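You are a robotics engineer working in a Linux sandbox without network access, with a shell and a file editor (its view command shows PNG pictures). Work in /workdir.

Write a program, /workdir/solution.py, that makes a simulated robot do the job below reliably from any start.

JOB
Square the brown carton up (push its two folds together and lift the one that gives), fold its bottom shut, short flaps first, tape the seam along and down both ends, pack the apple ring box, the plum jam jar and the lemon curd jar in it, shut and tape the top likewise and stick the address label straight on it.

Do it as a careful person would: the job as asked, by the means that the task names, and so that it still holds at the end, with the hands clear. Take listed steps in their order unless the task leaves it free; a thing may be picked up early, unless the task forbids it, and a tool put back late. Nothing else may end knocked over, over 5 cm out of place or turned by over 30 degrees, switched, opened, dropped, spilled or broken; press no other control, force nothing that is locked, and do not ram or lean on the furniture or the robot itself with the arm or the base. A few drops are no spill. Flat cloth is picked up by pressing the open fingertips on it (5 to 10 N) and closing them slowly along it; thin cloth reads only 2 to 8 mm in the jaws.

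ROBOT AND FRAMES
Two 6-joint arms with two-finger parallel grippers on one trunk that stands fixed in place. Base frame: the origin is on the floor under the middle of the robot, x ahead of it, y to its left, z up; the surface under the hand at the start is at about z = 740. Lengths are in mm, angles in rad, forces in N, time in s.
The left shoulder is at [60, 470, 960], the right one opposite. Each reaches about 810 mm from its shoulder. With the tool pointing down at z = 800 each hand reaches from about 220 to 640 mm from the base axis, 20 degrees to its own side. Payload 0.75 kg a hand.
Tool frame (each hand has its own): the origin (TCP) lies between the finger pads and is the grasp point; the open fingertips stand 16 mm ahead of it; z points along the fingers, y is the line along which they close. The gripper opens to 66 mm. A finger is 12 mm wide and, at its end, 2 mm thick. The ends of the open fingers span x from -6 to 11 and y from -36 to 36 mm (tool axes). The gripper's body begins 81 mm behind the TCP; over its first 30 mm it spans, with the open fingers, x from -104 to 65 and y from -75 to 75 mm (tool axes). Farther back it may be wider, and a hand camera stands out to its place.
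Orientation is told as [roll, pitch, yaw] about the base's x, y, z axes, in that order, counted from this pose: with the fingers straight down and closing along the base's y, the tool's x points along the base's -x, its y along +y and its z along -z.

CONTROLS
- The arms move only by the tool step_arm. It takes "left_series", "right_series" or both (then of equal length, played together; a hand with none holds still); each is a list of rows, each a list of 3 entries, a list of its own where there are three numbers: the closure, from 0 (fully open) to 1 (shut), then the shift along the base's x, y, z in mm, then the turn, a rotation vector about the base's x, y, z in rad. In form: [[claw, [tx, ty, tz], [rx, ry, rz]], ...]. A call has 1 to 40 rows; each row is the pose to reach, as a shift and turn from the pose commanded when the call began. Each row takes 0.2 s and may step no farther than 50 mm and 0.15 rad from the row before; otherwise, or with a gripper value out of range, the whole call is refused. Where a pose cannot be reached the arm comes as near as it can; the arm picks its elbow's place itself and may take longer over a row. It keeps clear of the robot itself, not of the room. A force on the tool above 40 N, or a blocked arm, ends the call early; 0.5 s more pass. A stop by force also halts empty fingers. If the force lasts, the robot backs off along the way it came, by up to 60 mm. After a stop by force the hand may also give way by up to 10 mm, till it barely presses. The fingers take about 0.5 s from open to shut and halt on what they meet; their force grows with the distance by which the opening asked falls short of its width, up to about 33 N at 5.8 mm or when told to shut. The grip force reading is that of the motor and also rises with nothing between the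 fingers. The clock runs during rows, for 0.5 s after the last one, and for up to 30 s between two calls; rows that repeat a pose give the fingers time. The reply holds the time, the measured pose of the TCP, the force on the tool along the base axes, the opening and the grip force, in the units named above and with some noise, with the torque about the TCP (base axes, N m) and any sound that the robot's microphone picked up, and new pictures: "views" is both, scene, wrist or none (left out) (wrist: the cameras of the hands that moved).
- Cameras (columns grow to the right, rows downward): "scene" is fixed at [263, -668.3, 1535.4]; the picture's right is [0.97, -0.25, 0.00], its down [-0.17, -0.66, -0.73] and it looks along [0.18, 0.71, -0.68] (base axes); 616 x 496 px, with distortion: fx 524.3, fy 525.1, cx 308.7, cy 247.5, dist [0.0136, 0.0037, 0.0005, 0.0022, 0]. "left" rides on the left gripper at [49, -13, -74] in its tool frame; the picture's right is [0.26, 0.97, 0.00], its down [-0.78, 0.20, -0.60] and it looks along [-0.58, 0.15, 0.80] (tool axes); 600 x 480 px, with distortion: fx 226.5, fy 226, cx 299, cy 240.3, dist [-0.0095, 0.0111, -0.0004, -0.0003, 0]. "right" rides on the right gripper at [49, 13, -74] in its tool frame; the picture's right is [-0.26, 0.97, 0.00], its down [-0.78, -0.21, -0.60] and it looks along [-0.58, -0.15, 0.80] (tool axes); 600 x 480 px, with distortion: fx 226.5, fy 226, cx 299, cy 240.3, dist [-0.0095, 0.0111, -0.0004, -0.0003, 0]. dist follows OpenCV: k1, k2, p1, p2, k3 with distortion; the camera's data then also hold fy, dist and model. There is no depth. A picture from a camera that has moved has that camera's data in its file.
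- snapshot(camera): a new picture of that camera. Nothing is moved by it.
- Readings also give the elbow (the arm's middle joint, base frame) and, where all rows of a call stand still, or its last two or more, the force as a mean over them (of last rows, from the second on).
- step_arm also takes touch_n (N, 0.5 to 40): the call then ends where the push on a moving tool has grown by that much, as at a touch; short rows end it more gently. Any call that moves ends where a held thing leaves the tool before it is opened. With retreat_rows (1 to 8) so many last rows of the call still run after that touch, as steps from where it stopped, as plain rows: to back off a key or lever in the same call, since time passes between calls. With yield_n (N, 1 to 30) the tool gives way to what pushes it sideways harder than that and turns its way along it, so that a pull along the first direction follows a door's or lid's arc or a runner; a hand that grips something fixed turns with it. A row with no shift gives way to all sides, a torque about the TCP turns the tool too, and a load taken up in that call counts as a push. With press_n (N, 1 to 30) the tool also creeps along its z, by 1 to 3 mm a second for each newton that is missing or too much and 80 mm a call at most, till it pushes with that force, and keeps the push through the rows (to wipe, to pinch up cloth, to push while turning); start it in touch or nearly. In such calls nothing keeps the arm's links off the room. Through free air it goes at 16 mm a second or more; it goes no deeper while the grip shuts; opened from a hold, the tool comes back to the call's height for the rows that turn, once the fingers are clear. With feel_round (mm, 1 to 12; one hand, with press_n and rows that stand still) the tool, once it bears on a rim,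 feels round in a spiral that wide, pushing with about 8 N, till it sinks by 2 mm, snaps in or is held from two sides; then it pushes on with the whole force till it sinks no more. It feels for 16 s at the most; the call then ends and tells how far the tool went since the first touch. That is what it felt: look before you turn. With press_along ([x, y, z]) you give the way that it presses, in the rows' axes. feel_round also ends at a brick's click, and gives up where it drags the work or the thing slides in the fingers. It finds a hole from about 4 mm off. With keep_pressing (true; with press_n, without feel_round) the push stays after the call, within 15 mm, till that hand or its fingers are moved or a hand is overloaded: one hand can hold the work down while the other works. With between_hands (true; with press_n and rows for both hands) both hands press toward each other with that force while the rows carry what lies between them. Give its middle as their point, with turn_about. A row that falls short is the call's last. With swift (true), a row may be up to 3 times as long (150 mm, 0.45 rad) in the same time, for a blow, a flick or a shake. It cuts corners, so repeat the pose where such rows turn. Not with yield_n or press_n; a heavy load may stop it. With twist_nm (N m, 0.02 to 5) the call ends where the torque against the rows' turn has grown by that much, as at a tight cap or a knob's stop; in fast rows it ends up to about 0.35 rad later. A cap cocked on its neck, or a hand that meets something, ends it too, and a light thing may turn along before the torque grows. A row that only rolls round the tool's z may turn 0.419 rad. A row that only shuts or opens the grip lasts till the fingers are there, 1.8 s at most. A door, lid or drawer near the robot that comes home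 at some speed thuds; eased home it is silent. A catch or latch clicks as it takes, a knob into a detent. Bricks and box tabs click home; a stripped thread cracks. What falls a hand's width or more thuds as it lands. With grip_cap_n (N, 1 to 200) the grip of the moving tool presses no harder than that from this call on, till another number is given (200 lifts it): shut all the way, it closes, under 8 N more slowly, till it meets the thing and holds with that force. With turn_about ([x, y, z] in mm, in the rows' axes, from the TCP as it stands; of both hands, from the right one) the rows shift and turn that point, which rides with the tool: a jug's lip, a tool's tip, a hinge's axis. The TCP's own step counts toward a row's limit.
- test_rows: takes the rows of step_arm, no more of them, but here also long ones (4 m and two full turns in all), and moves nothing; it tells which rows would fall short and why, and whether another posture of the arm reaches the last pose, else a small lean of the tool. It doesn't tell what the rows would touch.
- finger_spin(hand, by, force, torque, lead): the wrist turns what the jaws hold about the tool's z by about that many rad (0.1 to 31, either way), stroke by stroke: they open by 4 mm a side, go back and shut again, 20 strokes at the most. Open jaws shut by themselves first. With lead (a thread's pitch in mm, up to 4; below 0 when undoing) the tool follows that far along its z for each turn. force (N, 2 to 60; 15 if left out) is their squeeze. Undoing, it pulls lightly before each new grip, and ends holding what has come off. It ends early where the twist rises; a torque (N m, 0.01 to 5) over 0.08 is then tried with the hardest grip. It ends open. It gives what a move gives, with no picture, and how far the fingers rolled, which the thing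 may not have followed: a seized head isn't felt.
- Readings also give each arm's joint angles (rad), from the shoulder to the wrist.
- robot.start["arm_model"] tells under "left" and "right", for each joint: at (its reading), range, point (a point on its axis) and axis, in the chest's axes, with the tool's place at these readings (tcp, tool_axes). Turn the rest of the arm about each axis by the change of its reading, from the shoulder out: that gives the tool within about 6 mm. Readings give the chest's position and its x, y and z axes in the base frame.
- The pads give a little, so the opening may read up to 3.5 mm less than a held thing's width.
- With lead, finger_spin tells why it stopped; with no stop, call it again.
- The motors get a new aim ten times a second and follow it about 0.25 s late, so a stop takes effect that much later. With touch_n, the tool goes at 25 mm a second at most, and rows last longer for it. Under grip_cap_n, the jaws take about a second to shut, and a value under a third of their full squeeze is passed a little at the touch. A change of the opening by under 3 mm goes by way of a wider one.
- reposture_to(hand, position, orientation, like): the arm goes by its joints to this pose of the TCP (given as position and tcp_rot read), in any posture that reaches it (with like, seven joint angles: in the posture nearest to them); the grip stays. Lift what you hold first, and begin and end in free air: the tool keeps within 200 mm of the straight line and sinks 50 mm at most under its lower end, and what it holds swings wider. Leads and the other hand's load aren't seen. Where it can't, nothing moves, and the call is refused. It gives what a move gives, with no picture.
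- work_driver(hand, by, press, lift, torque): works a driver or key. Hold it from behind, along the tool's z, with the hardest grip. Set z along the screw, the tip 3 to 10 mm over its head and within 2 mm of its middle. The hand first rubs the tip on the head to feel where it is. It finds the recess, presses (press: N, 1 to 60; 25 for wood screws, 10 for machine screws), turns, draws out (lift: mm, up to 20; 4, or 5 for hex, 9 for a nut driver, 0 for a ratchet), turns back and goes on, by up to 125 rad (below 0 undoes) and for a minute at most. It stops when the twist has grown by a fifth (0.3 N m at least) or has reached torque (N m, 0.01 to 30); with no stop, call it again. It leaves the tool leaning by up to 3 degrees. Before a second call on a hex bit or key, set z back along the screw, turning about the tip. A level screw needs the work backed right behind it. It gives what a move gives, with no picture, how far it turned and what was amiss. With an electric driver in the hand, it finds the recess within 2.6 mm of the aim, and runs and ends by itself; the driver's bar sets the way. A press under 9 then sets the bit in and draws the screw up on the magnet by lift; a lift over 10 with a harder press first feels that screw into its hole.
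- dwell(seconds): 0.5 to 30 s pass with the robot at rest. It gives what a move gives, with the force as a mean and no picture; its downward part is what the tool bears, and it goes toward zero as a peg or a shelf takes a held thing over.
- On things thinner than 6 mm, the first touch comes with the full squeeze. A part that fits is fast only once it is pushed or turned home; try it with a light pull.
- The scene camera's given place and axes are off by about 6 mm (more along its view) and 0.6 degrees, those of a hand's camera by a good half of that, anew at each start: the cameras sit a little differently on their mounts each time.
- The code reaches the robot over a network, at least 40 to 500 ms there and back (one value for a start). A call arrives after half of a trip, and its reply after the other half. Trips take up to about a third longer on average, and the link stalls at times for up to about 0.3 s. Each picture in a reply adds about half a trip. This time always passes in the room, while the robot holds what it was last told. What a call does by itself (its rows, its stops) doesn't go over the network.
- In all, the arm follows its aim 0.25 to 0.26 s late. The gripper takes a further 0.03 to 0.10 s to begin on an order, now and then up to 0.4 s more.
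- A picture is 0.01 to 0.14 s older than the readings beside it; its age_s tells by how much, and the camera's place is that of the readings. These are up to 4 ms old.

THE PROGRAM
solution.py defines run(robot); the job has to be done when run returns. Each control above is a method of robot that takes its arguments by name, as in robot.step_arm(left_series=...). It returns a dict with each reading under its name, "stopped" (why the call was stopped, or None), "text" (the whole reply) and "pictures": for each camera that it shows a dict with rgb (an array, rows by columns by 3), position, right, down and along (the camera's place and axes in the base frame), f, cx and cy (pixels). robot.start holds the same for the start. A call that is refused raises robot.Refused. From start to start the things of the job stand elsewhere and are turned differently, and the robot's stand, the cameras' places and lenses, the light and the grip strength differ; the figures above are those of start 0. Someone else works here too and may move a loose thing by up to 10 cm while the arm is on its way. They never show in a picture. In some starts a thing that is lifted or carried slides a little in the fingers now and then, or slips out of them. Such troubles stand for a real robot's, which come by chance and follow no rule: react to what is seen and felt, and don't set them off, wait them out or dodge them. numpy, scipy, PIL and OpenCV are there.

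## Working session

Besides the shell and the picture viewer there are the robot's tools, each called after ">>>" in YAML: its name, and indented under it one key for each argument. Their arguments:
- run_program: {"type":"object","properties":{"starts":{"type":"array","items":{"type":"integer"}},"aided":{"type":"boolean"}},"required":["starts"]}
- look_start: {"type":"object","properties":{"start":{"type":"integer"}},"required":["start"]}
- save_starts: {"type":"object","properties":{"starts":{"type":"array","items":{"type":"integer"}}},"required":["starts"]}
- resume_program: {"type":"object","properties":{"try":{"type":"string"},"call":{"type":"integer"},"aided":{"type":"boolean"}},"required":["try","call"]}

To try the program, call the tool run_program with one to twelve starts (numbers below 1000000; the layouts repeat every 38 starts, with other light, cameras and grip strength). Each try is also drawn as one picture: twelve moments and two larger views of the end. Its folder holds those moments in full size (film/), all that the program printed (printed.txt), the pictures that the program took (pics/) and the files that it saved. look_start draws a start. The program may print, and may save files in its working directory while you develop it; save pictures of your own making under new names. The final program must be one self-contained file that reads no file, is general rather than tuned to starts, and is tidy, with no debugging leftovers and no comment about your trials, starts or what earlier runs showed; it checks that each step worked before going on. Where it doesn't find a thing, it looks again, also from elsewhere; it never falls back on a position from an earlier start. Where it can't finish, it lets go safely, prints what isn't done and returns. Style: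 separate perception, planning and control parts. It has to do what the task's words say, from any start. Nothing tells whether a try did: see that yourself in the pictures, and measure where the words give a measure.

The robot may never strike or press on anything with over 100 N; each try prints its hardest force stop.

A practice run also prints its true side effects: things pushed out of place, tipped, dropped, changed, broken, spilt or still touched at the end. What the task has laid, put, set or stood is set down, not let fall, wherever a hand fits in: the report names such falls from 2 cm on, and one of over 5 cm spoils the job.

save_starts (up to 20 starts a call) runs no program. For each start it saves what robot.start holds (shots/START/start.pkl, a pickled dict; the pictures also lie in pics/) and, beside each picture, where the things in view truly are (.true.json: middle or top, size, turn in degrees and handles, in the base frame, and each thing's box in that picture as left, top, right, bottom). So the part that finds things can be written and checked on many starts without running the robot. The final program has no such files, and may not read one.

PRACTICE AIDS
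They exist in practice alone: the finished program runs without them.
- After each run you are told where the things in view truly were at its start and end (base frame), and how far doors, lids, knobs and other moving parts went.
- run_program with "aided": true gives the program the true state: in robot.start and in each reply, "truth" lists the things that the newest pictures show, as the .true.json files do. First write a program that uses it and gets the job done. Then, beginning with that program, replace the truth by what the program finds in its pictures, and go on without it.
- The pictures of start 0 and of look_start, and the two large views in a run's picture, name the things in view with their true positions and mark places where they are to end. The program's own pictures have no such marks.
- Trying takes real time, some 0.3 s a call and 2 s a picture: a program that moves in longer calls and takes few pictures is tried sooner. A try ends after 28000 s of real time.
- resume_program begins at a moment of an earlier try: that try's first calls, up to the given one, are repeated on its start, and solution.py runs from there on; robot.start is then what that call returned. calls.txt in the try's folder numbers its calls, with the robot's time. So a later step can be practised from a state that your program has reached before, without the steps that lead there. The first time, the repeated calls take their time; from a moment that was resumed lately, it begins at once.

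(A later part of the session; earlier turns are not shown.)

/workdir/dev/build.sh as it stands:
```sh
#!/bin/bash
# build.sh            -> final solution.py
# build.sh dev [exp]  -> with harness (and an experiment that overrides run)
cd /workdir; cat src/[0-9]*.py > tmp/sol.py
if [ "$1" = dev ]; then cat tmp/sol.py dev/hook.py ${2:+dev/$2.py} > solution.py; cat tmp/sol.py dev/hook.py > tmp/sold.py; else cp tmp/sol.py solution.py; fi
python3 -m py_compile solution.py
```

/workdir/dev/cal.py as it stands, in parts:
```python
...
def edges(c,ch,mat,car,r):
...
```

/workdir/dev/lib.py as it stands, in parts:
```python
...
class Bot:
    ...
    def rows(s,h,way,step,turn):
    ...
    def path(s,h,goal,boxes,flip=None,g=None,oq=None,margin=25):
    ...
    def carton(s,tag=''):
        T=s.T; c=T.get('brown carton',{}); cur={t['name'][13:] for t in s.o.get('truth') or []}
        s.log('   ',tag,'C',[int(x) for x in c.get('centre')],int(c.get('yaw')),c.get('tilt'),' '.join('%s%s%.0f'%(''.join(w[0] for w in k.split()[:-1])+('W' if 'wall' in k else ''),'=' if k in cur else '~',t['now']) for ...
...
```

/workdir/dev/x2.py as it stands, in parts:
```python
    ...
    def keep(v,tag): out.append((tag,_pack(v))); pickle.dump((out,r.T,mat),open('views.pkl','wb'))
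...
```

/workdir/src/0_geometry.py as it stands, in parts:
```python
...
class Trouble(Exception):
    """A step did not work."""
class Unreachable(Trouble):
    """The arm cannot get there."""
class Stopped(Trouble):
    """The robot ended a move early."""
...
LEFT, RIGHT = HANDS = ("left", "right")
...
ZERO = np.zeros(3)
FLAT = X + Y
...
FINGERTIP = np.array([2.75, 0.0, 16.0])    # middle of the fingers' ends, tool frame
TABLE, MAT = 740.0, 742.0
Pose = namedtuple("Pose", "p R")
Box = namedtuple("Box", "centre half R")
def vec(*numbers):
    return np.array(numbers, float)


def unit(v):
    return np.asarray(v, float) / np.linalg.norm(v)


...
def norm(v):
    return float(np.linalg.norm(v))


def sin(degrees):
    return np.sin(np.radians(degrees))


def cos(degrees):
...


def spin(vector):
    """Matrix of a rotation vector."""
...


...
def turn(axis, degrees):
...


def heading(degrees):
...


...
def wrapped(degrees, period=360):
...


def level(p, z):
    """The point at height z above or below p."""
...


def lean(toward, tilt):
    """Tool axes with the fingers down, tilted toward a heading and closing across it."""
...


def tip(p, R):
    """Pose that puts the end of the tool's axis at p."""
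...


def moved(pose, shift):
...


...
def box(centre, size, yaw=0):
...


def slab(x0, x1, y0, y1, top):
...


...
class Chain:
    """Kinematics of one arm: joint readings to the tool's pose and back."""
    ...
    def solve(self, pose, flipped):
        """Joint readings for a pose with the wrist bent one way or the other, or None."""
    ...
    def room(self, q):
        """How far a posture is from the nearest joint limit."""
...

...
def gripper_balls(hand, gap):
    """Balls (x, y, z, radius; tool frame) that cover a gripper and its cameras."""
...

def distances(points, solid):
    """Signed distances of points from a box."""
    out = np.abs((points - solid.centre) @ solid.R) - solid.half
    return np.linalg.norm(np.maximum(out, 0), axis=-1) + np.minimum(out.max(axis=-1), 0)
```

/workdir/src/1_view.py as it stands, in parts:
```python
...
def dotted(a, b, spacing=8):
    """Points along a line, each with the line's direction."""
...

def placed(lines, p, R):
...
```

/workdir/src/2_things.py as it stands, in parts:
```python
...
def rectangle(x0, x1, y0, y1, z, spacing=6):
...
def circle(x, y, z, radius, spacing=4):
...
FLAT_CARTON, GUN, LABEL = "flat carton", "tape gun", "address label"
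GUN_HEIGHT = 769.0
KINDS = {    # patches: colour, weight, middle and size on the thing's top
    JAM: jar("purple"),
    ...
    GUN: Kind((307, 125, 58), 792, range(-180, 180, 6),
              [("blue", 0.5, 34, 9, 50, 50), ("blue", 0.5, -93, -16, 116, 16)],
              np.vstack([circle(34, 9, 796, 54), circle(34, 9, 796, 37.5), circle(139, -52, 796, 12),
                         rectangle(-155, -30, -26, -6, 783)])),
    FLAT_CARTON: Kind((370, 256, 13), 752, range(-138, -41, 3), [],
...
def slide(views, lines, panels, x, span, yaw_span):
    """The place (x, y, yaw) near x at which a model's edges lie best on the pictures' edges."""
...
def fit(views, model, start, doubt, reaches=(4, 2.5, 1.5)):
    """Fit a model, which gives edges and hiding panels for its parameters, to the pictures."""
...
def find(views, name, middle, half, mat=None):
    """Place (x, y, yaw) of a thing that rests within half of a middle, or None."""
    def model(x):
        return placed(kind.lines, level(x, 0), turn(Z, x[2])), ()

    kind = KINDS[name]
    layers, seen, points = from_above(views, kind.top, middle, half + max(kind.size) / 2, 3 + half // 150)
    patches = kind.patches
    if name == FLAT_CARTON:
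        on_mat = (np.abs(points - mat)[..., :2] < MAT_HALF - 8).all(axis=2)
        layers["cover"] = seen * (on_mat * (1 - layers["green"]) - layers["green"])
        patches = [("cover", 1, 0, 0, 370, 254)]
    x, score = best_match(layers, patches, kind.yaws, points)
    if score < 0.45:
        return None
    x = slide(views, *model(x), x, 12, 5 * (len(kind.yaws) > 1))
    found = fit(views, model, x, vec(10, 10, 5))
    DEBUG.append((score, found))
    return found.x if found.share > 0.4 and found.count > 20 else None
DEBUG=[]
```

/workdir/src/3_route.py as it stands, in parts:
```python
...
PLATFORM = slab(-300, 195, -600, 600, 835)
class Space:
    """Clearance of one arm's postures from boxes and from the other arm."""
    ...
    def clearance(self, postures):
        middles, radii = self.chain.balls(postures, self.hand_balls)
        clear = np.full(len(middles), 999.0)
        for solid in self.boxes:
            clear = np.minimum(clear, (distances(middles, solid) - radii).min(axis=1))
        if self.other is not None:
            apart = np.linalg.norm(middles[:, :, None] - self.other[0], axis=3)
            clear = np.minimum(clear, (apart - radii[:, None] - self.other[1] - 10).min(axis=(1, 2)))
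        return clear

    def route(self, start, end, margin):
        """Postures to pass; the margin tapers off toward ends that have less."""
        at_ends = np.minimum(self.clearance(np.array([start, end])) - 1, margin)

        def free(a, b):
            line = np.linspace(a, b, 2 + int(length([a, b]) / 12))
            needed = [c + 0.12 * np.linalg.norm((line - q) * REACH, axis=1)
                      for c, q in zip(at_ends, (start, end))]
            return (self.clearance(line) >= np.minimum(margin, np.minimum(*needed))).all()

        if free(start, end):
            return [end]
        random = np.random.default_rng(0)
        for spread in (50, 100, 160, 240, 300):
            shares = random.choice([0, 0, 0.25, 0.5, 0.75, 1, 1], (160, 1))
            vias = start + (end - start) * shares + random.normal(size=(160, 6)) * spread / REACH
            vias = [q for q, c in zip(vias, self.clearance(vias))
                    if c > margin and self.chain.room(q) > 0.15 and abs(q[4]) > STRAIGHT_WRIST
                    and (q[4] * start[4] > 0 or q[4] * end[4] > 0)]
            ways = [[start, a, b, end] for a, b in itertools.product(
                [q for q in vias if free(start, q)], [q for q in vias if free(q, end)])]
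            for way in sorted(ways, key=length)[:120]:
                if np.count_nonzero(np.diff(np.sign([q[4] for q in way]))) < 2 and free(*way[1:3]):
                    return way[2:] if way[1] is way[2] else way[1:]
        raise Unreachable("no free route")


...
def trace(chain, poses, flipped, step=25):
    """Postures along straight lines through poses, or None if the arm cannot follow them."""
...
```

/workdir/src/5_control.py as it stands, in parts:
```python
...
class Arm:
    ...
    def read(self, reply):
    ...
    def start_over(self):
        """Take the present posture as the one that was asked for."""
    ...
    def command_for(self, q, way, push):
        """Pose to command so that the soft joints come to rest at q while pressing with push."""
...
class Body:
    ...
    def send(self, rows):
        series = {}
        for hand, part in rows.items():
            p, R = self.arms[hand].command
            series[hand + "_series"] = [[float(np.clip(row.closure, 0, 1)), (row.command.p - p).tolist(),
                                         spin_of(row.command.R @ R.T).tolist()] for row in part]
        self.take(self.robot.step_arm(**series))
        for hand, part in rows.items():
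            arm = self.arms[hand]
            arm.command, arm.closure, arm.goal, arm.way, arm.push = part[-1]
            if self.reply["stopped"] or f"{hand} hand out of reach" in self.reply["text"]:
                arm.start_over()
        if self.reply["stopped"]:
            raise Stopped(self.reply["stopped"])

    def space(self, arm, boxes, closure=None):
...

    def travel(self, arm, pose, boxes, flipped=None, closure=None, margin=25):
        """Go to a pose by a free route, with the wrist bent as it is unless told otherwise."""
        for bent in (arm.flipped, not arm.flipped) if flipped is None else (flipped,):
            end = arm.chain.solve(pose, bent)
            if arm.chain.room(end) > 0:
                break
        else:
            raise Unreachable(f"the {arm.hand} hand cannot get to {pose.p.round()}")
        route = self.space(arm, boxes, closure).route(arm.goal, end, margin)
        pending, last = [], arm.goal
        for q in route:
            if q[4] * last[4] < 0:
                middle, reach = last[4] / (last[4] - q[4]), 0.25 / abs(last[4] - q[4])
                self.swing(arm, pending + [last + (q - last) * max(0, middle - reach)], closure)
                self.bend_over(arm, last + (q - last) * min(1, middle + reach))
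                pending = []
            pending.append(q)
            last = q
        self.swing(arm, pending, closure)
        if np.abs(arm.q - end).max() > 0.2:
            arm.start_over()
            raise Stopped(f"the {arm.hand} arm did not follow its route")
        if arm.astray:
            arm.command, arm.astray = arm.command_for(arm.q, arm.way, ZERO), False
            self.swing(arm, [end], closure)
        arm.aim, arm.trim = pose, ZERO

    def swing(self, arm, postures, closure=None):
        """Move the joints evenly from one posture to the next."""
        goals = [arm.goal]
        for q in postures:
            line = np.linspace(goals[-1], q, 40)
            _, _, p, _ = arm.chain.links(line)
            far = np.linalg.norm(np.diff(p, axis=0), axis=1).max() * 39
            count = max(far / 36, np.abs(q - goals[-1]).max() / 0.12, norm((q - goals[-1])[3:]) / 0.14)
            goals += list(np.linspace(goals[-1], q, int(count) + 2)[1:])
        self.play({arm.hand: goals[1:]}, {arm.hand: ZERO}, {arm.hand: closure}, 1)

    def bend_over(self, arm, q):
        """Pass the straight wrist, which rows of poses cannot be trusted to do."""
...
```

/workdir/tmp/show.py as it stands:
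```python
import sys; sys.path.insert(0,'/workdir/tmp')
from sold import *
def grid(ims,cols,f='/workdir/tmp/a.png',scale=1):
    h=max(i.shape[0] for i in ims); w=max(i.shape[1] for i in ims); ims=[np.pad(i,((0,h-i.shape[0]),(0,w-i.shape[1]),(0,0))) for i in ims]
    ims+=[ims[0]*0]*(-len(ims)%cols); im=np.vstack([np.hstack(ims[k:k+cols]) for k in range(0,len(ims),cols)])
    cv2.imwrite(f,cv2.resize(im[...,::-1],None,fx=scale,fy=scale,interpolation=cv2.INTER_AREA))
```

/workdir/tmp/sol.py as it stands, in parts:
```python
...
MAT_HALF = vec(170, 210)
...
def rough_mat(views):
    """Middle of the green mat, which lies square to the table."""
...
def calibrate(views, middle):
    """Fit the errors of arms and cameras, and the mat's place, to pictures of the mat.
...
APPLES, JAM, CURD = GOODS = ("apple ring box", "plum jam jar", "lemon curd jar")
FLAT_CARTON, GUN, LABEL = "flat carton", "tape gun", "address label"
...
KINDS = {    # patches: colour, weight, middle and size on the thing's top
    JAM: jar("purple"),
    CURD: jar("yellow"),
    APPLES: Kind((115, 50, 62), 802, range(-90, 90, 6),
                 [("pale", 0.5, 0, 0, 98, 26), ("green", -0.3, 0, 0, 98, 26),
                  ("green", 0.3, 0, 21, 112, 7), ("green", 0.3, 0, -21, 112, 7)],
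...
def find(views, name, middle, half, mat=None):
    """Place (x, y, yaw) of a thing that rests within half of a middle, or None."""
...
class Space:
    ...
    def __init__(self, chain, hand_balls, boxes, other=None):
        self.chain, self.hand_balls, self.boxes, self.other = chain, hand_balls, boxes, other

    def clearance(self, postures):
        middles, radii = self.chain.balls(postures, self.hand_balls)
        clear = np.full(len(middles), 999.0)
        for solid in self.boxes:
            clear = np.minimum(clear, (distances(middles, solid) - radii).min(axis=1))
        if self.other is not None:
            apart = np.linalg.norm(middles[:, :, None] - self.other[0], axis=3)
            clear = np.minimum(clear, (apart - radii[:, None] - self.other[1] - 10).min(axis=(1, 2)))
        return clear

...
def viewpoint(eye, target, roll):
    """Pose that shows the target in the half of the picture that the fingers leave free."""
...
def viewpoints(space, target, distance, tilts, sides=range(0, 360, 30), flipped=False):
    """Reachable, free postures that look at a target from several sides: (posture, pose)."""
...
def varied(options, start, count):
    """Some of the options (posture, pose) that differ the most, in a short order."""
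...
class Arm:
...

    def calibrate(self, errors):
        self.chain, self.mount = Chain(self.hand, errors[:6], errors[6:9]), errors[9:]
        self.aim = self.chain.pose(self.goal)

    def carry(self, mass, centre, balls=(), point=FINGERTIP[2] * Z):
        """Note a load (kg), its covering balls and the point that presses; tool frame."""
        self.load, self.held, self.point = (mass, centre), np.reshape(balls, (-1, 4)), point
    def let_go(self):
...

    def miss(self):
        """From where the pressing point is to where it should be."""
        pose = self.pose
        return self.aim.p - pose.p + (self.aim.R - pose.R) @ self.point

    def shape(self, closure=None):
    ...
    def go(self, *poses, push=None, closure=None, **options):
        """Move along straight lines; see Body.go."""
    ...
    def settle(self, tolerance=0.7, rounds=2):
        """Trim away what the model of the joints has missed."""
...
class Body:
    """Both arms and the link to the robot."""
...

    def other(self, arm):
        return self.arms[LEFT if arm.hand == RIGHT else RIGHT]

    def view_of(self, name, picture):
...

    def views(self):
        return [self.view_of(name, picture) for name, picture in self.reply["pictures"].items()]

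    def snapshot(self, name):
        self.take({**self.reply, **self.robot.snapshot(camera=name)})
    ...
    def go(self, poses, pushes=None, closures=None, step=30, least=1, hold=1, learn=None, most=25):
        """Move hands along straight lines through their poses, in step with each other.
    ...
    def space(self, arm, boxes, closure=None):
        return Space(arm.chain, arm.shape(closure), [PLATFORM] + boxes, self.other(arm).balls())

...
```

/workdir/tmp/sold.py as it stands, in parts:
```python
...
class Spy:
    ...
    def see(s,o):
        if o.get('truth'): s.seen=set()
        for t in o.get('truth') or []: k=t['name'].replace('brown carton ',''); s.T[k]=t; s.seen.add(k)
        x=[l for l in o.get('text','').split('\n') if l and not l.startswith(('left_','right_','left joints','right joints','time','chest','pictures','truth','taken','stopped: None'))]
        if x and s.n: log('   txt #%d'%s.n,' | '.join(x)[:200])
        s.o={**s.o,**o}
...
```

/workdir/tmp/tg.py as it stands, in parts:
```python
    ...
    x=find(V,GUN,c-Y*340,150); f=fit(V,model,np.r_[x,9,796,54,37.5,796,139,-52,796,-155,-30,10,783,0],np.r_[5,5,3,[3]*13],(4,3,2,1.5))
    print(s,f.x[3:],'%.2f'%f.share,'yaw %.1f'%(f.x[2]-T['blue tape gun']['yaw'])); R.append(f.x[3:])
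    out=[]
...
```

```bash
cd /workdir; grep -h -E "^#[0-9]+ (p[0-9]|a[0-9]|drop|lying|near|clamped|turned|down|free)" runs/029*/log.txt runs/028*/log.txt | cut -c1-150 | head -24; sed -n '/#286/,$p' runs/050*/log.txt | cut -c1-150 | head -16; grep -h -A30 "stage 22 " runs/051*/log.txt | cut -c1-150 | head -24;  grep -h -A30 "stage 23 " runs/054*/log.txt | cut -c1-150
```

```text
#7 p4 L [470.  96. 742.] [-2. 12.  8.] R [ 467. -277.  772.] [  0. -11.  -3.] th 4.1 [466.0, -12.0, 747.0] -90.0 3
#8 p8 L [471.  98. 742.] [-2. 11.  8.] R [ 465. -268.  800.] [  3. -13.  -1.] th 20.2 [466.0, -11.0, 744.0] -89.0 0
#9 a35/3 L [466. 102. 746.] [ 7.  6. -4.] R [ 466. -251.  827.] [-1. -9.  1.] th 32.3 [462.0, -8.0, 746.0] -89.0 1
#10 a50/10 L [464.  95. 775.] [ 7.  5. -3.] R [ 469. -240.  848.] [ 1. -9.  3.] th 49.5 [460.0, -13.0, 760.0] -89.0 9
#11 a70/27 L [465.  73. 837.] [ 0.  7. -2.] R [ 469. -235.  855.] [ 1. -7.  3.] th 71.2 [461.0, -24.0, 791.0] -89.0 27
#12 a100/43 L [463.  37. 888.] [ 7. -0.  0.] R [ 467. -202.  882.] [ 2. -5.  2.] th 103.8 [460.0, -42.0, 817.0] -88.0 44
#13 a135/58 L [465.  -1. 918.] [-2. 12.  1.] R [ 467. -156.  900.] [ -5. -15.   4.] th 135.0 [461.0, -60.0, 831.0] -89.0 57
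#14 a135/58 L [464.  -2. 938.] [ 2.  7. -2.] R [ 465. -156.  911.] [ 0. -8. -5.] th 135.0 [459.0, -57.0, 848.0] -89.0 60
#15 a135/58 L [408.  25. 938.] [ 6.  5. -1.] R [ 408. -129.  913.] [ 7. -4. -3.] th 135.0 [403.0, -30.0, 849.0] -90.0 60
#16 a135/58 L [409.  25. 923.] [-0. 11.  6.] R [ 409. -129.  898.] [ -0. -12.   5.] th 135.0 [404.0, -31.0, 833.0] -90.0 60
#17 a125/68 L [407. -12. 941.] [-1.  2.  2.] R [ 408. -177.  875.] [ 1. -1.  3.] th 127.3 [403.0, -49.0, 842.0] -88.0 71
#18 a110/75 L [407. -35. 949.] [-1.  2.  2.] R [ 408. -220.  831.] [1. 0. 0.] th 111.4 [403.0, -60.0, 846.0] -89.0 78
#19 a100/78 L [410. -43. 951.] [-4.  4.  1.] R [ 409. -240.  798.] [1. 1. 1.] th 99.2 [405.0, -65.0, 847.0] -90.0 79
#20 drop L [410. -43. 951.] [-3.  3.  0.] R [ 409. -275.  798.] [ 4.  1. -4.] th 85.2 [405.0, -78.0, 850.0] -90.0 85
#21 lying L [409.  -8. 963.] [ 4. -5. -1.] R [ 409. -286.  858.] [ 2.  0. -4.] th 85.2 [405.0, -78.0, 850.0] -90.0 85
#25 near L [397. -84. 889.] [-2.  8.  2.] R [ 393. -255.  883.] [-2. -3.  2.] th 90.4 [410.0, -88.0, 851.0] 90.0 90
#26 clamped L [397. -85. 889.] [-3. 13.  4.] R [ 394. -256.  883.] [ -1. -10.   3.] th 90.3 [410.0, -89.0, 851.0] 86.0 90
#27 turned L [451. -86. 935.] [-6. 15.  2.] R [ 451. -256.  931.] [ -4. -11.   0.] th 92.4 [418.0, -89.0, 922.0] 179.0 92
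#28 down L [451. -87. 891.] [0. 9. 2.] R [ 454. -257.  889.] [  2. -10.   4.] th 94.7 [415.0, -90.0, 880.0] 179.0 91
#30 free L [450. -60. 887.] [ 5. -5. -2.] R [ 449. -280.  886.] [ 0.  0. -0.] th 92.9 [416.0, -89.0, 871.0] -180.0 90
#7 p4 L [470.  97. 742.] [-4. 12.  7.] R [ 467. -277.  772.] [  2. -11.  -3.] th 6.2 [465.0, -12.0, 746.0] -89.0 2
#8 a35/3 L [461. 100. 746.] [ 6.  5. -6.] R [ 468. -252.  829.] [  1. -10.  -0.] th 32.5 [461.0, -9.0, 745.0] -88.0 1
#9 a50/10 L [461.  94. 773.] [ 6.  5. -3.] R [ 470. -241.  849.] [ 1. -8.  2.] th 48.9 [460.0, -14.0, 759.0] -89.0 8
#10 a70/27 L [463.  72. 836.] [ 0.  6. -1.] R [ 470. -236.  856.] [ 1. -7.  3.] th 70.6 [461.0, -25.0, 790.0] -89.0 26
#286 -130,-14 rol [-126.    1.  -12.] true [-125.  -13.  -17.] t [2. 1. 4.] F [ 1. -1. -2.] M 0.33 [389.0, -244.0, 792.0] 21.7
   txt #287 heard: rip
#287 -120,-16 rol [-123.    2.  -17.] true [-124.  -12.  -27.] t [ 2. -0.  5.] F [-9.  4. -5.] M 1.06 [389.0, -244.0, 792.0] 22.9
   txt #288 heard: rip
#288 -120,-32 rol [-122.   -2.  -35.] true [-124.  -16.  -47.] t [2. 1. 7.] F [-6. -1.  0.] M 1.27 [389.0, -244.0, 792.0] 22.9
   txt #289 heard: snap, rip
#289 -120,-50 rol [-122.   -1.  -50.] true [-125.  -14.  -63.] t [2. 2. 6.] F [-7.  1. -1.] M 1.13 [389.0, -244.0, 792.0] 22.9
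   txt #290 heard: rip, snap
#290 -120,-50 rol [-126.    0.  -52.] true [-125.  -15.  -58.] t [2. 2. 8.] F [-6. -0. -8.] M 1.30 [389.0, -244.0, 792.0] 23.2
#291 -120,-50 rol [-130.    2.  -49.] true [-130.  -13.  -54.] t [2. 0. 7.] F [-10.  -0.  -6.] M 1.18 [389.0, -244.0, 792.0] 23.2
#292 -124,-50 rol [-133.    8.  -44.] true [-131.   -8.  -48.] t [ 1. -5.  3.] F [-10.  -5.  -3.] M 1.15 [389.0, -244.0, 792.0] 23.2
   txt #293 right hand out of reach, approached as far as the arm can: row 1 (row 1: the arm can't take that pose from this posture; short by 6.0 mm a
#293 -128,-50 rol [-134.    9.  -42.] true [-134.   -7.  -48.] t [  1. -12.  -2.] F [-12.  -6.   0.] M 1.22 [389.0, -244.0, 792.0] 23.3
#295 -165,-50 rol [-165.    3.  -41.] true [-183.  -12.  -52.] t [  1. -14.  -8.] F [ 2.  5. -3.] M 0.30 [390.0, -244.0, 792.0] 23.2
#296 -165,40 rol [-167.   -4.   38.] true [-184.  -16.   27.] t [  3. -12.  -7.] F [ 1.  1. -7.] M 0.16 [390.0, -244.0, 792.0] 23.0
== stage 21 after call 296
== stage 22 after call 300
   route left 3 [ 12.  35. 135. -23. -69. -86.] clr [29.]
   jump 1.5s [-0.1  0.4 -0.4  0.4  0.  -0.1] None
#310 grip l [523.7 278.2 821.7] e [1.4 0.5 4.9] [ 0 -1  0] F [-10   5   9] gap 0.1
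     address label [569.0, 247.0, 818.0] -124.0 0 [76.0, 114.0, 0.0] None
#311 pull l [510.1 284.8 823. ] e [ 0.2 -1.3  3.3] [0 0 0] F [ 2 -1 -2] gap 0.0
     address label [555.0, 254.0, 819.0] -124.0 0 [76.0, 114.0, 0.0] None
#312 pull l [488.9 299.2 826.2] e [-0.3 -0.8  1.5] [0 0 0] F [ 3 -1 -5] gap 0.0
     address label [534.0, 268.0, 821.0] -124.0 5 [76.0, 114.0, 0.0] None
#313 pull l [455.9 321.1 833. ] e [-0.1 -1.3  1.3] [0 0 0] F [ 3 -1 -5] gap 0.0
     address label [501.0, 290.0, 824.0] -124.0 10 [76.0, 114.0, 0.0] None
#314 pull l [430.2 338.7 877.9] e [-0.9 -0.5  1.1] [0 0 0] F [ 2  0 -5] gap 0.0
     address label [471.0, 309.0, 856.0] -125.0 27 [76.0, 114.0, 0.0] None
== stage 23 after call 318
     address label [395.0, -64.0, 889.0] -98.0 33 [76.0, 114.0, 0.0] None
#323 lay l [344.5 -55.2 899.5] e [0.8 0.1 2.8] [0 0 0] F [0 1 2] gap 0.1
     address label [395.0, -63.0, 872.0] -98.0 33 [76.0, 114.0, 0.0] None
#324 lay l [339.3 -54.5 882.7] e [1.1 0.2 3.2] [0 0 0] F [ 1 -1  2] gap 0.1
     address label [393.0, -63.0, 863.0] -98.0 24 [76.0, 114.0, 0.0] None
#325 lay l [334.9 -53.3 865.7] e [1.2 1.  2.1] [0 0 0] F [0 1 1] gap 0.1
     address label [391.0, -62.0, 854.0] -98.0 13 [76.0, 114.0, 0.0] None
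#326 lay l [333.4 -53.  858.1] e [1.7 1.6 2.7] [0 0 0] F [-2  7  2] gap 0.1
     address label [390.0, -62.0, 850.0] -98.0 6 [76.0, 114.0, 0.0] None
   route right 1 [ 41.  33.  77.  18.  58. -57.] clr [27.]
#329 press r [426.7 -71.3 860.6] e [-2.4  1.6  3.5] [0 0 0] F [-5 -5 15] gap 0.1
     address label [391.0, -62.0, 850.0] -98.0 9 [76.0, 114.0, 0.0] None
#331 press r [397.1 -69.3 861.4] e [-0.4 -1.   4.3] [0 0 0] F [-3 -5 16] gap 0.1
     address label [389.0, -63.0, 849.0] -98.0 6 [76.0, 114.0, 0.0] None
#333 out l [327.9 -52.5 858.4] e [4.2 0.9 1.5] [0 0 1] F [ 2 -6 -2] gap 9.9
     address label [389.0, -62.0, 847.0] -98.0 5 [76.0, 114.0, 0.0] None
#334 out l [307.7 -50.4 859.7] e [ 0.8  0.7 -0.7] [0 0 0] F [ 1 -6 -4] gap 9.9
     address label [389.0, -62.0, 844.0] -98.0 5 [76.0, 114.0, 0.0] None
   txt #335 left hand out of reach, approached as far as the arm can: row 8 (row 8: the arm would meet the robot's body; short by 4.0 mm and 0.0 rad)
#335 out l [288.4 -43.1 864.6] e [16.2  3.1 -2.8] [0 0 1] F [ 3 -8 -4] gap 9.9
     address label [389.0, -62.0, 844.0] -98.0 5 [76.0, 114.0, 0.0] None
     address label [341.0, -59.0, 843.0] -95.0 5 [76.0, 114.0, 0.0] None
     address label [340.0, -59.0, 842.0] -94.0 0 [76.0, 114.0, 0.0] None
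     C [386, -21, 792] 0 90 bb~90 bt=90 fb~90 ft=90 lb~90 lt=90 lW=89 rb~90 rt~90 rW=89
```

```bash
cd /workdir; python3 - <<'E'
s=open('src/2_things.py').read()
s=s.replace('''              [("blue", 0.5, 34, 9, 50, 50), ("blue", 0.5, -93, -16, 116, 16)],
              np.vstack([circle(34, 9, 796, 54), circle(34, 9, 796, 37.5), circle(139, -52, 796, 12),
                         rectangle(-155, -30, -26, -6, 783)])),''','''              [("blue", 0.5, 34, 10, 50, 50), ("blue", 0.5, -90, -16, 116, 16)],
              placed(GUN_LINES, Z * GUN_HEIGHT, np.eye(3))),''')
s=s.replace('''GUN_HEIGHT = 769.0
''','''GUN_HEIGHT = 769.5
ROLLER = vec(139, -50.5, 0)    # the gun's axes: along the handle, away from the roller's side, across
GUN_LINES = np.vstack([circle(34, 10, 24.2, 53.6), circle(34, 10, 24.2, 36.2), circle(139, -50.5, 25.3, 12),
                       rectangle(-154.4, -26, -26.4, -5.6, 13.6, 4)])
''')
s=s.replace('''    DEBUG.append((score, found))
    return found.x if found.share > 0.4 and found.count > 20 else None
DEBUG=[]
''','''    return found.x if found.share > 0.4 and found.count > 20 else None


class Carton(namedtuple("Carton", "x y yaw skew rolls bottom top")):
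    """The opened carton after some quarter rolls: 0 lying, 1 bottom up, 2 lying, 3 upright.

    Each end's flaps are "open" (in line with the walls), "shut" or None (anywhere between).
    """

    LONG, SHORT, FLAP = 107.0, 81.5, 80.0    # from the middle to the walls; a flap's length

    @property
    def e(self):
        return heading(self.yaw)

    @property
    def n(self):
        return heading(self.yaw + 90)

    @property
    def middle(self):
        return vec(self.x, self.y, (850, 870.5, 850, 792)[self.rolls])

    @property
    def rim(self):
        """The middle between the creases of the upper long flaps."""
        return self.middle + Z * 48

    @property
    def solid(self):
        lines = self.model()[0]
        local = (lines[:, :3] - self.middle) @ turn(Z, self.yaw)
        low, high = local.min(axis=0), local.max(axis=0)
        high[2] += self.FLAP * ((self.bottom if self.rolls == 1 else self.top) is None)
        return box(self.middle + turn(Z, self.yaw) @ (low + high) / 2, high - low + 4, self.yaw)

    def model(self):
        """Edges, and panels that hide edges."""
        long, short = (X, heading(90 + self.skew)) if self.rolls % 2 else (heading(self.skew), Y)
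        lines, panels = [], []
        for (along, half, out, away, crease), side in itertools.product(
                ((long, self.LONG, short, self.SHORT, 48), (short, self.SHORT, long, self.LONG, 44)), (1, -1)):
            face, edge = out * side * (away + 1.5), along * (half - 4.3)
            lines.append(dotted(face + along * (half + 1) * side - Z * 44,
                                face + along * (half + 1) * side + Z * 44) if crease == 48 else
                         dotted(face - along * (half + 1) * side - Z * 44,
                                face - along * (half + 1) * side + Z * 44))
            ends = []
            for end, flaps in ((Z, self.bottom), (-Z, self.top)):
                ends.append(end * (crease + self.FLAP * (flaps == "open")))
                if flaps == "open":
                    lines += [dotted(face + edge * k + end * (crease + 3), face + edge * k + ends[-1])
                              for k in (1, -1)]
                    lines.append(dotted(*(out * side * (away + 0.5) + edge * k + ends[-1] for k in (1, -1))))
                elif flaps == "shut":
                    lines.append(dotted(*(out * side * (away + 0.8) + edge * k + end * (crease + 2.3)
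                                          for k in (1, -1))))
                    panels.append([end * crease - along * half, along * half * 2, out * side * away])
            panels.append([out * side * away - along * half + ends[1], along * half * 2, ends[0] - ends[1]])
        R = turn(Z, self.yaw) @ turn(Y, 90 * (self.rolls - 1))
        return (placed(np.vstack(lines), self.middle, R),
                np.array(panels) @ R.T + np.array([self.middle, ZERO, ZERO]))


def find_carton(views, carton, span):
    """The carton near where it is thought to be, and how well it fits the pictures."""
    def model(x):
        return Carton(*x, *carton[4:]).model()

    x = np.array(carton[:4], float)
    for reach in (span, span / 4) if span > 40 else (span,):
        x = slide(views, *model(x), x, reach, 3 + reach / 4)
    found = fit(views, model, x, vec(10, 10, 5, 6), (5, 4, 2.5, 1.5))
    return Carton(*found.x, *carton[4:]), found


def find_in_hand(view, lines, expected):
    """Pose, in the tool frame, of a thing in the hand that took the picture, or None."""
    def pose(x):
        R = spin(np.radians(x[3:]))
        return Pose(R @ expected.p + x[:3], R @ expected.R)

    def model(x):
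        return placed(placed(lines, *pose(x)), *view.tool), ()

    found = fit([view], model, np.zeros(6), vec(4, 1.5, 4, 3, 8, 3), (14, 8, 4, 2, 1.5))
    return pose(found.x) if found.share > 0.5 and found.count > 20 else None
''')
s=s.replace('''            lines.append(dotted(face + along * (half + 1) * side - Z * 44,
                                face + along * (half + 1) * side + Z * 44) if crease == 48 else
                         dotted(face - along * (half + 1) * side - Z * 44,
                                face - along * (half + 1) * side + Z * 44))
''','''            corner = face + along * (half + 1) * side * np.cross(along, out)[2]
            lines.append(dotted(corner - Z * 44, corner + Z * 44))
''').replace("side * np.cross(along, out)[2]","side * np.sign(np.cross(along, out)[2])")
open('src/2_things.py','w').write(s)

s=open('src/3_route.py').read()
s=s.replace('''        clear = np.full(len(middles), 999.0)
''','''        foot = box(level(self.chain.shoulder, 900), (170, 170, 210))
        clear = np.minimum((distances(middles[:, 7:], foot) - radii[7:]).min(axis=1),
                           (2.8 - np.atleast_2d(postures)[:, 2]) * 200)
''')
s=s.replace('''    def route(self, start, end, margin):''','''    def bend_for(self, poses, margin, bends=(False, True)):
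        """The first bend of the wrist (flipped or not) with which the poses can be followed, or None."""
        for flipped in bends:
            postures = trace(self.chain, poses, flipped)
            if postures is not None and self.clearance(postures).min() >= margin:
                return flipped
        return None

    def route(self, start, end, margin):''')
open('src/3_route.py','w').write(s)

s=open('src/5_control.py').read()
s=s.replace('''        for hand, part in rows.items():
            arm = self.arms[hand]
            arm.command, arm.closure, arm.goal, arm.way, arm.push = part[-1]
            if self.reply["stopped"] or f"{hand} hand out of reach" in self.reply["text"]:
                arm.start_over()
        if self.reply["stopped"]:
            raise Stopped(self.reply["stopped"])
''','''        short = [hand for hand in rows if f"{hand} hand out of reach" in self.reply["text"]]
        for hand, part in rows.items():
            arm = self.arms[hand]
            arm.command, arm.closure, arm.goal, arm.way, arm.push = part[-1]
            if self.reply["stopped"] or hand in short:
                arm.start_over()
        if self.reply["stopped"] or short:
            raise Stopped(self.reply["stopped"] or f"the {short[0]} hand fell short")
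''')
a=s.index("    def travel("); b=s.index("    def swing(")
s=s[:a]+'''    def travel(self, arm, pose, boxes, flipped=None, closure=None, margin=25):
        """Go to a pose by a free route, with the wrist bent as it is unless told otherwise."""
        for bent in (arm.flipped, not arm.flipped) if flipped is None else (flipped,):
            end = arm.chain.solve(pose, bent)
            if arm.chain.room(end) > 0:
                break
        else:
            raise Unreachable(f"the {arm.hand} hand cannot get to {pose.p.round()}")
        for attempt in range(3):
            try:
                self.follow(arm, self.space(arm, boxes, closure).route(arm.goal, end, margin, attempt), closure)
                break
            except Stopped:
                if attempt == 2:
                    raise
        if arm.astray:
            arm.command, arm.astray = arm.command_for(arm.q, arm.way, ZERO), False
            self.swing(arm, [end], closure)
        arm.aim, arm.trim = pose, ZERO

    def follow(self, arm, route, closure):
        pending, last = [], arm.goal
        for q in route:
            if q[4] * last[4] < 0:
                middle, reach = last[4] / (last[4] - q[4]), 0.25 / abs(last[4] - q[4])
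                self.swing(arm, pending + [last + (q - last) * max(0, middle - reach)], closure)
                self.bend_over(arm, last + (q - last) * min(1, middle + reach))
                pending = []
            pending.append(q)
            last = q
        self.swing(arm, pending, closure)
        if np.abs(arm.q - last).max() > 0.2:
            arm.start_over()
            raise Stopped(f"the {arm.hand} arm did not follow its route")

'''+s[b:]
open('src/5_control.py','w').write(s)
s=open('src/3_route.py').read()
s=s.replace("def route(self, start, end, margin):","def route(self, start, end, margin, seed=0):").replace("default_rng(0)","default_rng(seed)")
open('src/3_route.py','w').write(s)
E
dev/build.sh dev; python3 - <<'E'
import sys; sys.path.insert(0,'/workdir/tmp')
from show import *
S=Space(Chain(RIGHT),gripper_balls(RIGHT,66),[PLATFORM])
for q in ([-28,-75,166,48,71,72],[107,-57,165,-56,69,-82],[-14,-47,161,57,57,118],[41,-50,145,-7,53,14],[-17,14,137,111,27,39],[11,21,144,-55,-81,-78],[5,22,141,-62,-77,-65]):
    print(q,S.clearance(np.radians(q)), Chain(RIGHT).pose(np.radians(q)).p)
# near-flap pose search
def pts(lo,hi,k=6): return np.stack(np.meshgrid(*[np.linspace(a,b,int((b-a)/k)+2) for a,b in zip(lo,hi)]),-1).reshape(-1,3)
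def arc(e,h,r,a,off=4): return h+r*(Z*cos(a)+e*sin(a))-off*(e*cos(a)-Z*sin(a))
res=[]
for az,t,roll,nn in itertools.product((-15,-25,-35),(48,56,64),range(-90,91,30),(-30,-15)):
    R=lean(heading(az),t)@turn(Z,roll); worst=[99,99,9,99]
    for c in (vec(385,-135,840),vec(425,-135,919),vec(385,-100,919)):
        walls=[box(c+Y*s*81.5+Z*0,(205,3,160)) for s in(1,-1)]
        B=gripper_balls(LEFT,0); BR=gripper_balls(RIGHT,66); RR=turn(X,10)@lean(-Y,0)
        for a,f in((0,0),(30,22),(60,46),(74,54),(84,60),(84,95)):
            h=c-X*107-Z*4+Y*nn; P=tip(arc(X,h,55,a),R); M=P.p+B[:,:3]@R.T
            Q=tip(arc(-X,c+X*107-Z*4-Y*10,71,f)-X*33-RR[:,0]*2.75,RR); N=Q.p+BR[:,:3]@RR.T
            fl=Box(arc(X,h-Y*nn,40,a,0),vec(1.5,77,40),turn(Y,a)); q=Chain(LEFT).solve(P,False)
            d=(min((distances(M,w)-B[:,3]).min() for w in walls),(np.linalg.norm(M[:,None]-N,axis=2)-B[:,3,None]-BR[:,3]).min(),min(Chain(LEFT).room(q),abs(q[4])-.2 if q is not None else -1),(distances(M,fl)-B[:,3])[B[:,2]<-20].min())
            worst=np.minimum(worst,d)
    res.append((min(worst[0],worst[1],worst[2]*200,worst[3]+12),az,t,roll,nn,worst.round(2).tolist()))
for r in sorted(res)[::-1][:10]: print(r)
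E
```

```text
[-28, -75, 166, 48, 71, 72] [-50.3] [ 204.2 -387.5  962.7]
[107, -57, 165, -56, 69, -82] [-45.9] [ 178.1 -326.9  959.6]
[-14, -47, 161, 57, 57, 118] [-48.3] [ 247.3 -371.7  958.7]
[41, -50, 145, -7, 53, 14] [20.6] [ 234.1 -344.5 1004.2]
[-17, 14, 137, 111, 27, 39] [81.8] [ 458.8 -503.3  834.1]
[11, 21, 144, -55, -81, -78] [57.3] [ 381.2 -242.7  927.9]
[5, 22, 141, -62, -77, -65] [67.8] [ 400.  -267.5  912.5]
(np.float64(9.234073076440694), -25, 64, -30, -30, [9.23, 12.16, 0.19, 2.94])
(np.float64(9.155547769107343), -15, 64, -30, -15, [22.6, 9.16, 0.13, 3.29])
(np.float64(8.712586712982514), -15, 56, -30, -15, [19.39, 8.71, 0.14, 8.51])
(np.float64(7.799860527883034), -15, 64, 0, -15, [7.8, 9.05, 0.13, 6.11])
(np.float64(7.329152350081323), -15, 56, -60, -15, [7.33, 7.81, 0.14, 6.9])
(np.float64(7.255070076077342), -15, 64, 60, -15, [28.35, 7.26, 0.13, 1.64])
(np.float64(7.130413896283088), -25, 56, -30, -30, [7.13, 9.88, 0.2, 8.18])
(np.float64(6.982798653999453), -25, 64, 60, -30, [22.38, 6.98, 0.19, 1.43])
(np.float64(6.878387222368776), -15, 64, 90, -30, [24.85, 7.89, 0.03, 1.17])
(np.float64(6.878387222368776), -15, 64, 60, -30, [38.89, 8.55, 0.03, 1.64])
```

```bash
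cd /workdir; cat >> src/4_plan.py <<'E'


class Scene:
    """What is known of the table: the mat, the loose things' places (x, y, yaw) and the carton."""

    def __init__(self, mat):
        self.mat, self.places, self.carton = mat, {}, None

    @property
    def edge(self):
        """The table's near edge."""
        return self.mat[0] - 202

    @property
    def spot(self):
        """Where both hands can work on the carton."""
        return vec(max(395, self.edge + 85), -115, 0)

    @property
    def furniture(self):
        x, y, _ = self.mat
        leaflet = turn(Y, 36)
        return [slab(self.edge, 1000, -1200, y + 495, MAT), slab(self.edge, 1000, -1200, y - 430, 830),
                Box(vec(x + 205, y, TABLE) + leaflet @ vec(60, 0, 165), vec(60, 300, 165), leaflet)]

    def solids(self, *without):
        """Boxes round everything but the named things."""
        things = [solid(name, place) for name, place in self.places.items() if name not in without]
        return self.furniture + things + ([self.carton.solid] if self.carton and "carton" not in without else [])


def solid(name, place):
    length, width, height = KINDS[name].size
    if name == LABEL:
        return box(level(place, 777.5) + heading(place[2]) * 14, (142, 120, 75), place[2])
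    return box(level(place, TABLE + height / 2), (length, width, height), place[2])


def footprint(thing):
    """Points round and in the base of an upright box."""
    grid = [np.linspace(-half, half, 2 + int(half / 10)) for half in thing.half[:2]]
    return level(thing.centre, MAT + 5) + np.array(list(itertools.product(*grid, [0]))) @ thing.R.T


def apart(thing, others):
    return min((distances(footprint(thing), other).min() for other in others), default=999)


def at_folds(place, back, height):
    """Poses of the left and right hands behind the flat carton's folds."""
    middle, u = level(place, MAT + height), heading(place[2])
    return (tip(middle - u * (185 + back), lean(u, 14)), tip(middle + u * (185 + back), lean(-u, 40)))


def can_square(scene, spaces, place):
    """Whether the flat carton may lie there, with room for both hands at its folds."""
    flat = solid(FLAT_CARTON, place)
    things = [solid(*item) for item in scene.places.items() if item[0] != FLAT_CARTON]
    if (footprint(flat)[:, 0].min() < 205 or place[0] < scene.edge + 80
            or apart(flat, things + scene.furniture[2:]) < 12):
        return False
    return all(spaces[hand].among(things + scene.furniture[1:]).bend_for([high, low], 4, [False]) is not None
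               for hand, high, low in zip(HANDS, at_folds(place, 18, 40), at_folds(place, 0, 0)))


def squaring_place(scene, spaces):
    """The place nearest to the flat carton where it can be squared, with some to spare, or None."""
    now = scene.places[FLAT_CARTON]
    options = [vec(x, y, yaw) for x in range(340, 500, 15) for y in range(-290, -60, 10)
               for yaw in (now[2], -98, -90, -82)]
    for place in sorted(options, key=lambda p: norm((p - now) * (1, 1, 6))):
        if all(can_square(scene, spaces, place + d) for d in (ZERO, vec(8, -8, 0), vec(-8, 8, 0))):
            return place
    return None


def squeezing(crease, u, opened, rocked, tilts):
    """Poses at the folds, and the line between them, for a carton that rocks on a crease."""
    left = crease + 210 * (-u * cos(rocked) + Z * sin(rocked))
    right = crease + 160 * (u * cos(opened - rocked) + Z * sin(opened - rocked))
    line = unit(right - left)
    return tip(left - line * 5, lean(u, tilts[0])), tip(right + line * 4 + Z, lean(-u, tilts[1])), line


def clamping(middle, yaw, roll, half_gap, tilt):
    """Poses of both hands at the long walls; at a roll of 0 the fingertips are side by side."""
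    R = turn(Z, yaw) @ turn(Y, roll)
    return {hand: tip(middle + R[:, 1] * half_gap * side, R @ lean(-Y * side, tilt))
            for hand, side in zip(HANDS, (1, -1))}


def behind_flap(crease, inward, radius, angle):
    """Point just outside a flap that is folded inward by an angle."""
    return crease + radius * (Z * cos(angle) + inward * sin(angle)) - 4 * (inward * cos(angle) - Z * sin(angle))


def grasp(name, place, toward, tilt=24):
    """Pose that grips one of the goods by its top, leaning toward a heading; the box off its middle."""
    R = lean(heading(toward), tilt)
    top = level(place, KINDS[name].top) + heading(toward) * 22 * (name == APPLES)
    return Pose(top - Z * 8 - R[:, 0] * FINGERTIP[0], R)


def grasp_headings(scene, space, name, place, without=()):
    """Headings with which a hand can take a thing up or set it down, the most reachable first."""
    def crowding(toward):
        postures = trace(space.chain, [moved(grasp(name, place, toward), Z * z) for z in (0, 70)], False)
        if postures is None:
            return None
        clear = space.clearance(postures).min()
        spare = min(space.chain.room(q) for q in postures)
        return None if clear < 5 else -min(clear, 25) - 100 * min(spare, 0.3) + 5 * abs(postures[0, 5])

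    space = space.among(scene.solids(name, *without))
    headings = place[2] + vec(0, 180) if name == APPLES else range(-180, 180, 20)
    scores = {toward: crowding(toward) for toward in headings}
    return sorted((toward for toward in scores if scores[toward] is not None), key=scores.get)


def in_the_way(scene, name, place):
    """Whether a thing there would hinder the work on the carton."""
    x, y, _ = scene.spot
    return apart(solid(name, place), [slab(x - 150, x + 215, -900, y + 103, 900)]) < 0


def free_places(scene, name):
    """Places on the table for one of the goods, out of the way and with room round them."""
    others = scene.solids(name)[2:]
    xs, ys = np.arange(max(scene.edge + 45, 260), 640, 20), np.arange(20, scene.mat[1] + 455, 20)
    for place in itertools.product(xs, ys, range(-90, 90, 30) if name == APPLES else [0]):
        thing = solid(name, place)
        corners = footprint(thing)
        on_mat = (np.abs(corners - scene.mat)[:, :2] < MAT_HALF).all(axis=1)
        if (corners[:, 0].min() > scene.edge + 12 and corners[:, 1].max() < scene.mat[1] + 483
                and on_mat.all() == on_mat.any() and not in_the_way(scene, name, place)
                and apart(thing, others) > 22):
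            yield vec(*place)


def in_carton(carton, name, end, side, inward, height):
    """Pose over a thing's place in the carton, tilted so that the hand passes the flaps."""
    tilt = turn(carton.n, -11 * end)
    R = tilt @ lean(carton.n * side, 24)
    resting = 749 + (KINDS[name].size[2] - 8) * cos(11) + 26 * sin(11)
    return Pose(level(carton.middle, resting + height) + carton.e * (34 - inward) * end + carton.n * 35 * side
                - R[:, 0] * FINGERTIP[0], R)


GUN_GRIP = Pose(vec(-41, -16, -6), lean(X, 45) @ turn(Z, 180))    # the tool in the gun's frame


def compose(a, b):
    return Pose(a.p + a.R @ b.p, a.R @ b.R)


def inverse(a):
    return Pose(-a.p @ a.R, a.R.T)


def lying_gun(place):
    return Pose(level(place, GUN_HEIGHT), turn(Z, place[2]))


def gun_axes(carton, slant):
    """The gun's axes for taping toward the robot, with the handle slanted from the upright."""
    along = turn(carton.n, slant) @ -Z
    return np.column_stack([along, np.cross(-carton.n, along), -carton.n])


def label_grip(free_end, u, pitch, aside):
    """Pose that pinches the free end of a label that points along u; the hand comes from aside."""
    flat = turn(Z, aside) @ lean(u, 90) @ turn(Z, -90)
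    return tip(free_end, turn(np.cross(Z, u), pitch) @ flat)
E
python3 - <<'E'
s=open('/workdir/src/3_route.py').read()
s=s.replace('''        self.chain, self.hand_balls, self.boxes, self.other = chain, hand_balls, boxes, other
''','''        self.chain, self.hand_balls, self.boxes, self.other = chain, hand_balls, boxes, other

    def among(self, boxes):
        """The same arm among other boxes, with the other arm out of the way."""
        return Space(self.chain, self.hand_balls, boxes)
''').replace("for solid in self.boxes:\n            clear = np.minimum(clear, (distances(middles, solid)","for thing in [PLATFORM] + self.boxes:\n            clear = np.minimum(clear, (distances(middles, thing)")
open('/workdir/src/3_route.py','w').write(s)
s=open('/workdir/src/5_control.py').read()
s=s.replace("[PLATFORM] + boxes","boxes")
s=s.replace('''    def miss(self):''','''    @property
    def tip(self):
        p, R = self.pose
        return p + R[:, 2] * FINGERTIP[2]

    def miss(self):''')
open('/workdir/src/5_control.py','w').write(s)
s=open('/workdir/src/0_geometry.py').read()
s=s.replace('''def distances(points, solid):
    """Signed distances of points from a box."""
    out = np.abs((points - solid.centre) @ solid.R) - solid.half''','''def distances(points, thing):
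    """Signed distances of points from a box."""
    out = np.abs((points - thing.centre) @ thing.R) - thing.half''')
open('/workdir/src/0_geometry.py','w').write(s)
E
cat > src/6_job.py <<'E'


# =============================================================================
# The job
# =============================================================================

EVERY_WAY = np.ones(3)


def require(condition, complaint):
    if not condition:
        raise Trouble(complaint)


class Job:
    """The steps of the job, and the looks and moves that they share."""

    def __init__(self, robot):
        self.body = Body(robot)
        self.left, self.right = self.body.arms.values()
        self.scene = None
        self.in_hand = None    # the gun's pose in the right tool's frame, while it is held

    def steps(self):
        return [("find the things", self.survey),
                ("make room for the carton", self.make_room),
                ("square the carton up", self.square_up),
                ("stand the carton bottom up", self.roll),
                ("fold the bottom shut", self.fold_shut),
                ("tape the bottom", self.tape),
                ("lay the carton down", self.roll),
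                ("stand the carton upright", self.roll),
                ("pack the plum jam jar", lambda: self.pack(JAM, 1, 1)),
                ("pack the apple ring box", lambda: self.pack(APPLES, -1, 1)),
                ("pack the lemon curd jar", lambda: self.pack(CURD, 1, -1)),
                ("fold the top shut", self.fold_shut),
                ("tape the top", self.tape),
                ("stick the label on", self.stick_label)]

    # ---- looking ------------------------------------------------------------

    def travel(self, arm, pose, *without, **options):
        self.body.travel(arm, pose, self.scene.solids(*without), **options)

    def space(self, arm, *without, closure=None):
        return self.body.space(arm, self.scene.solids(*without), closure)

    def pictures(self, *arms):
        return [self.body.snapshot(name) for name in ["scene"] + [arm.hand for arm in arms]]

    def rest(self, arm):
        """Bring a hand out of the way, to where its camera has the work in view."""
        side = -arm.chain.sign
        pose = viewpoint(vec(340, 290 if side > 0 else -430, 1090), vec(420, -115 + 170 * side, 800), 90 * side)
        self.travel(arm, pose, flipped=False, closure=0)

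    def tour(self, arm, target, count, solids=None):
        """Pictures of a target from different sides."""
        solids = solids or self.scene.solids()
        options = [option for distance in (330, 400)
                   for option in viewpoints(self.body.space(arm, solids, 0), target, distance, (8, 25, 42))]
        for _, pose in varied(options, arm.goal, count) if options else ():
            try:
                self.body.travel(arm, pose, solids, False, 0)
            except Unreachable:
                continue
            yield self.body.snapshot(arm.hand)

    def survey(self):
        """Calibrate the arms and cameras on the mat, and find the things round it."""
        mat = rough_mat([self.body.snapshot("scene")])
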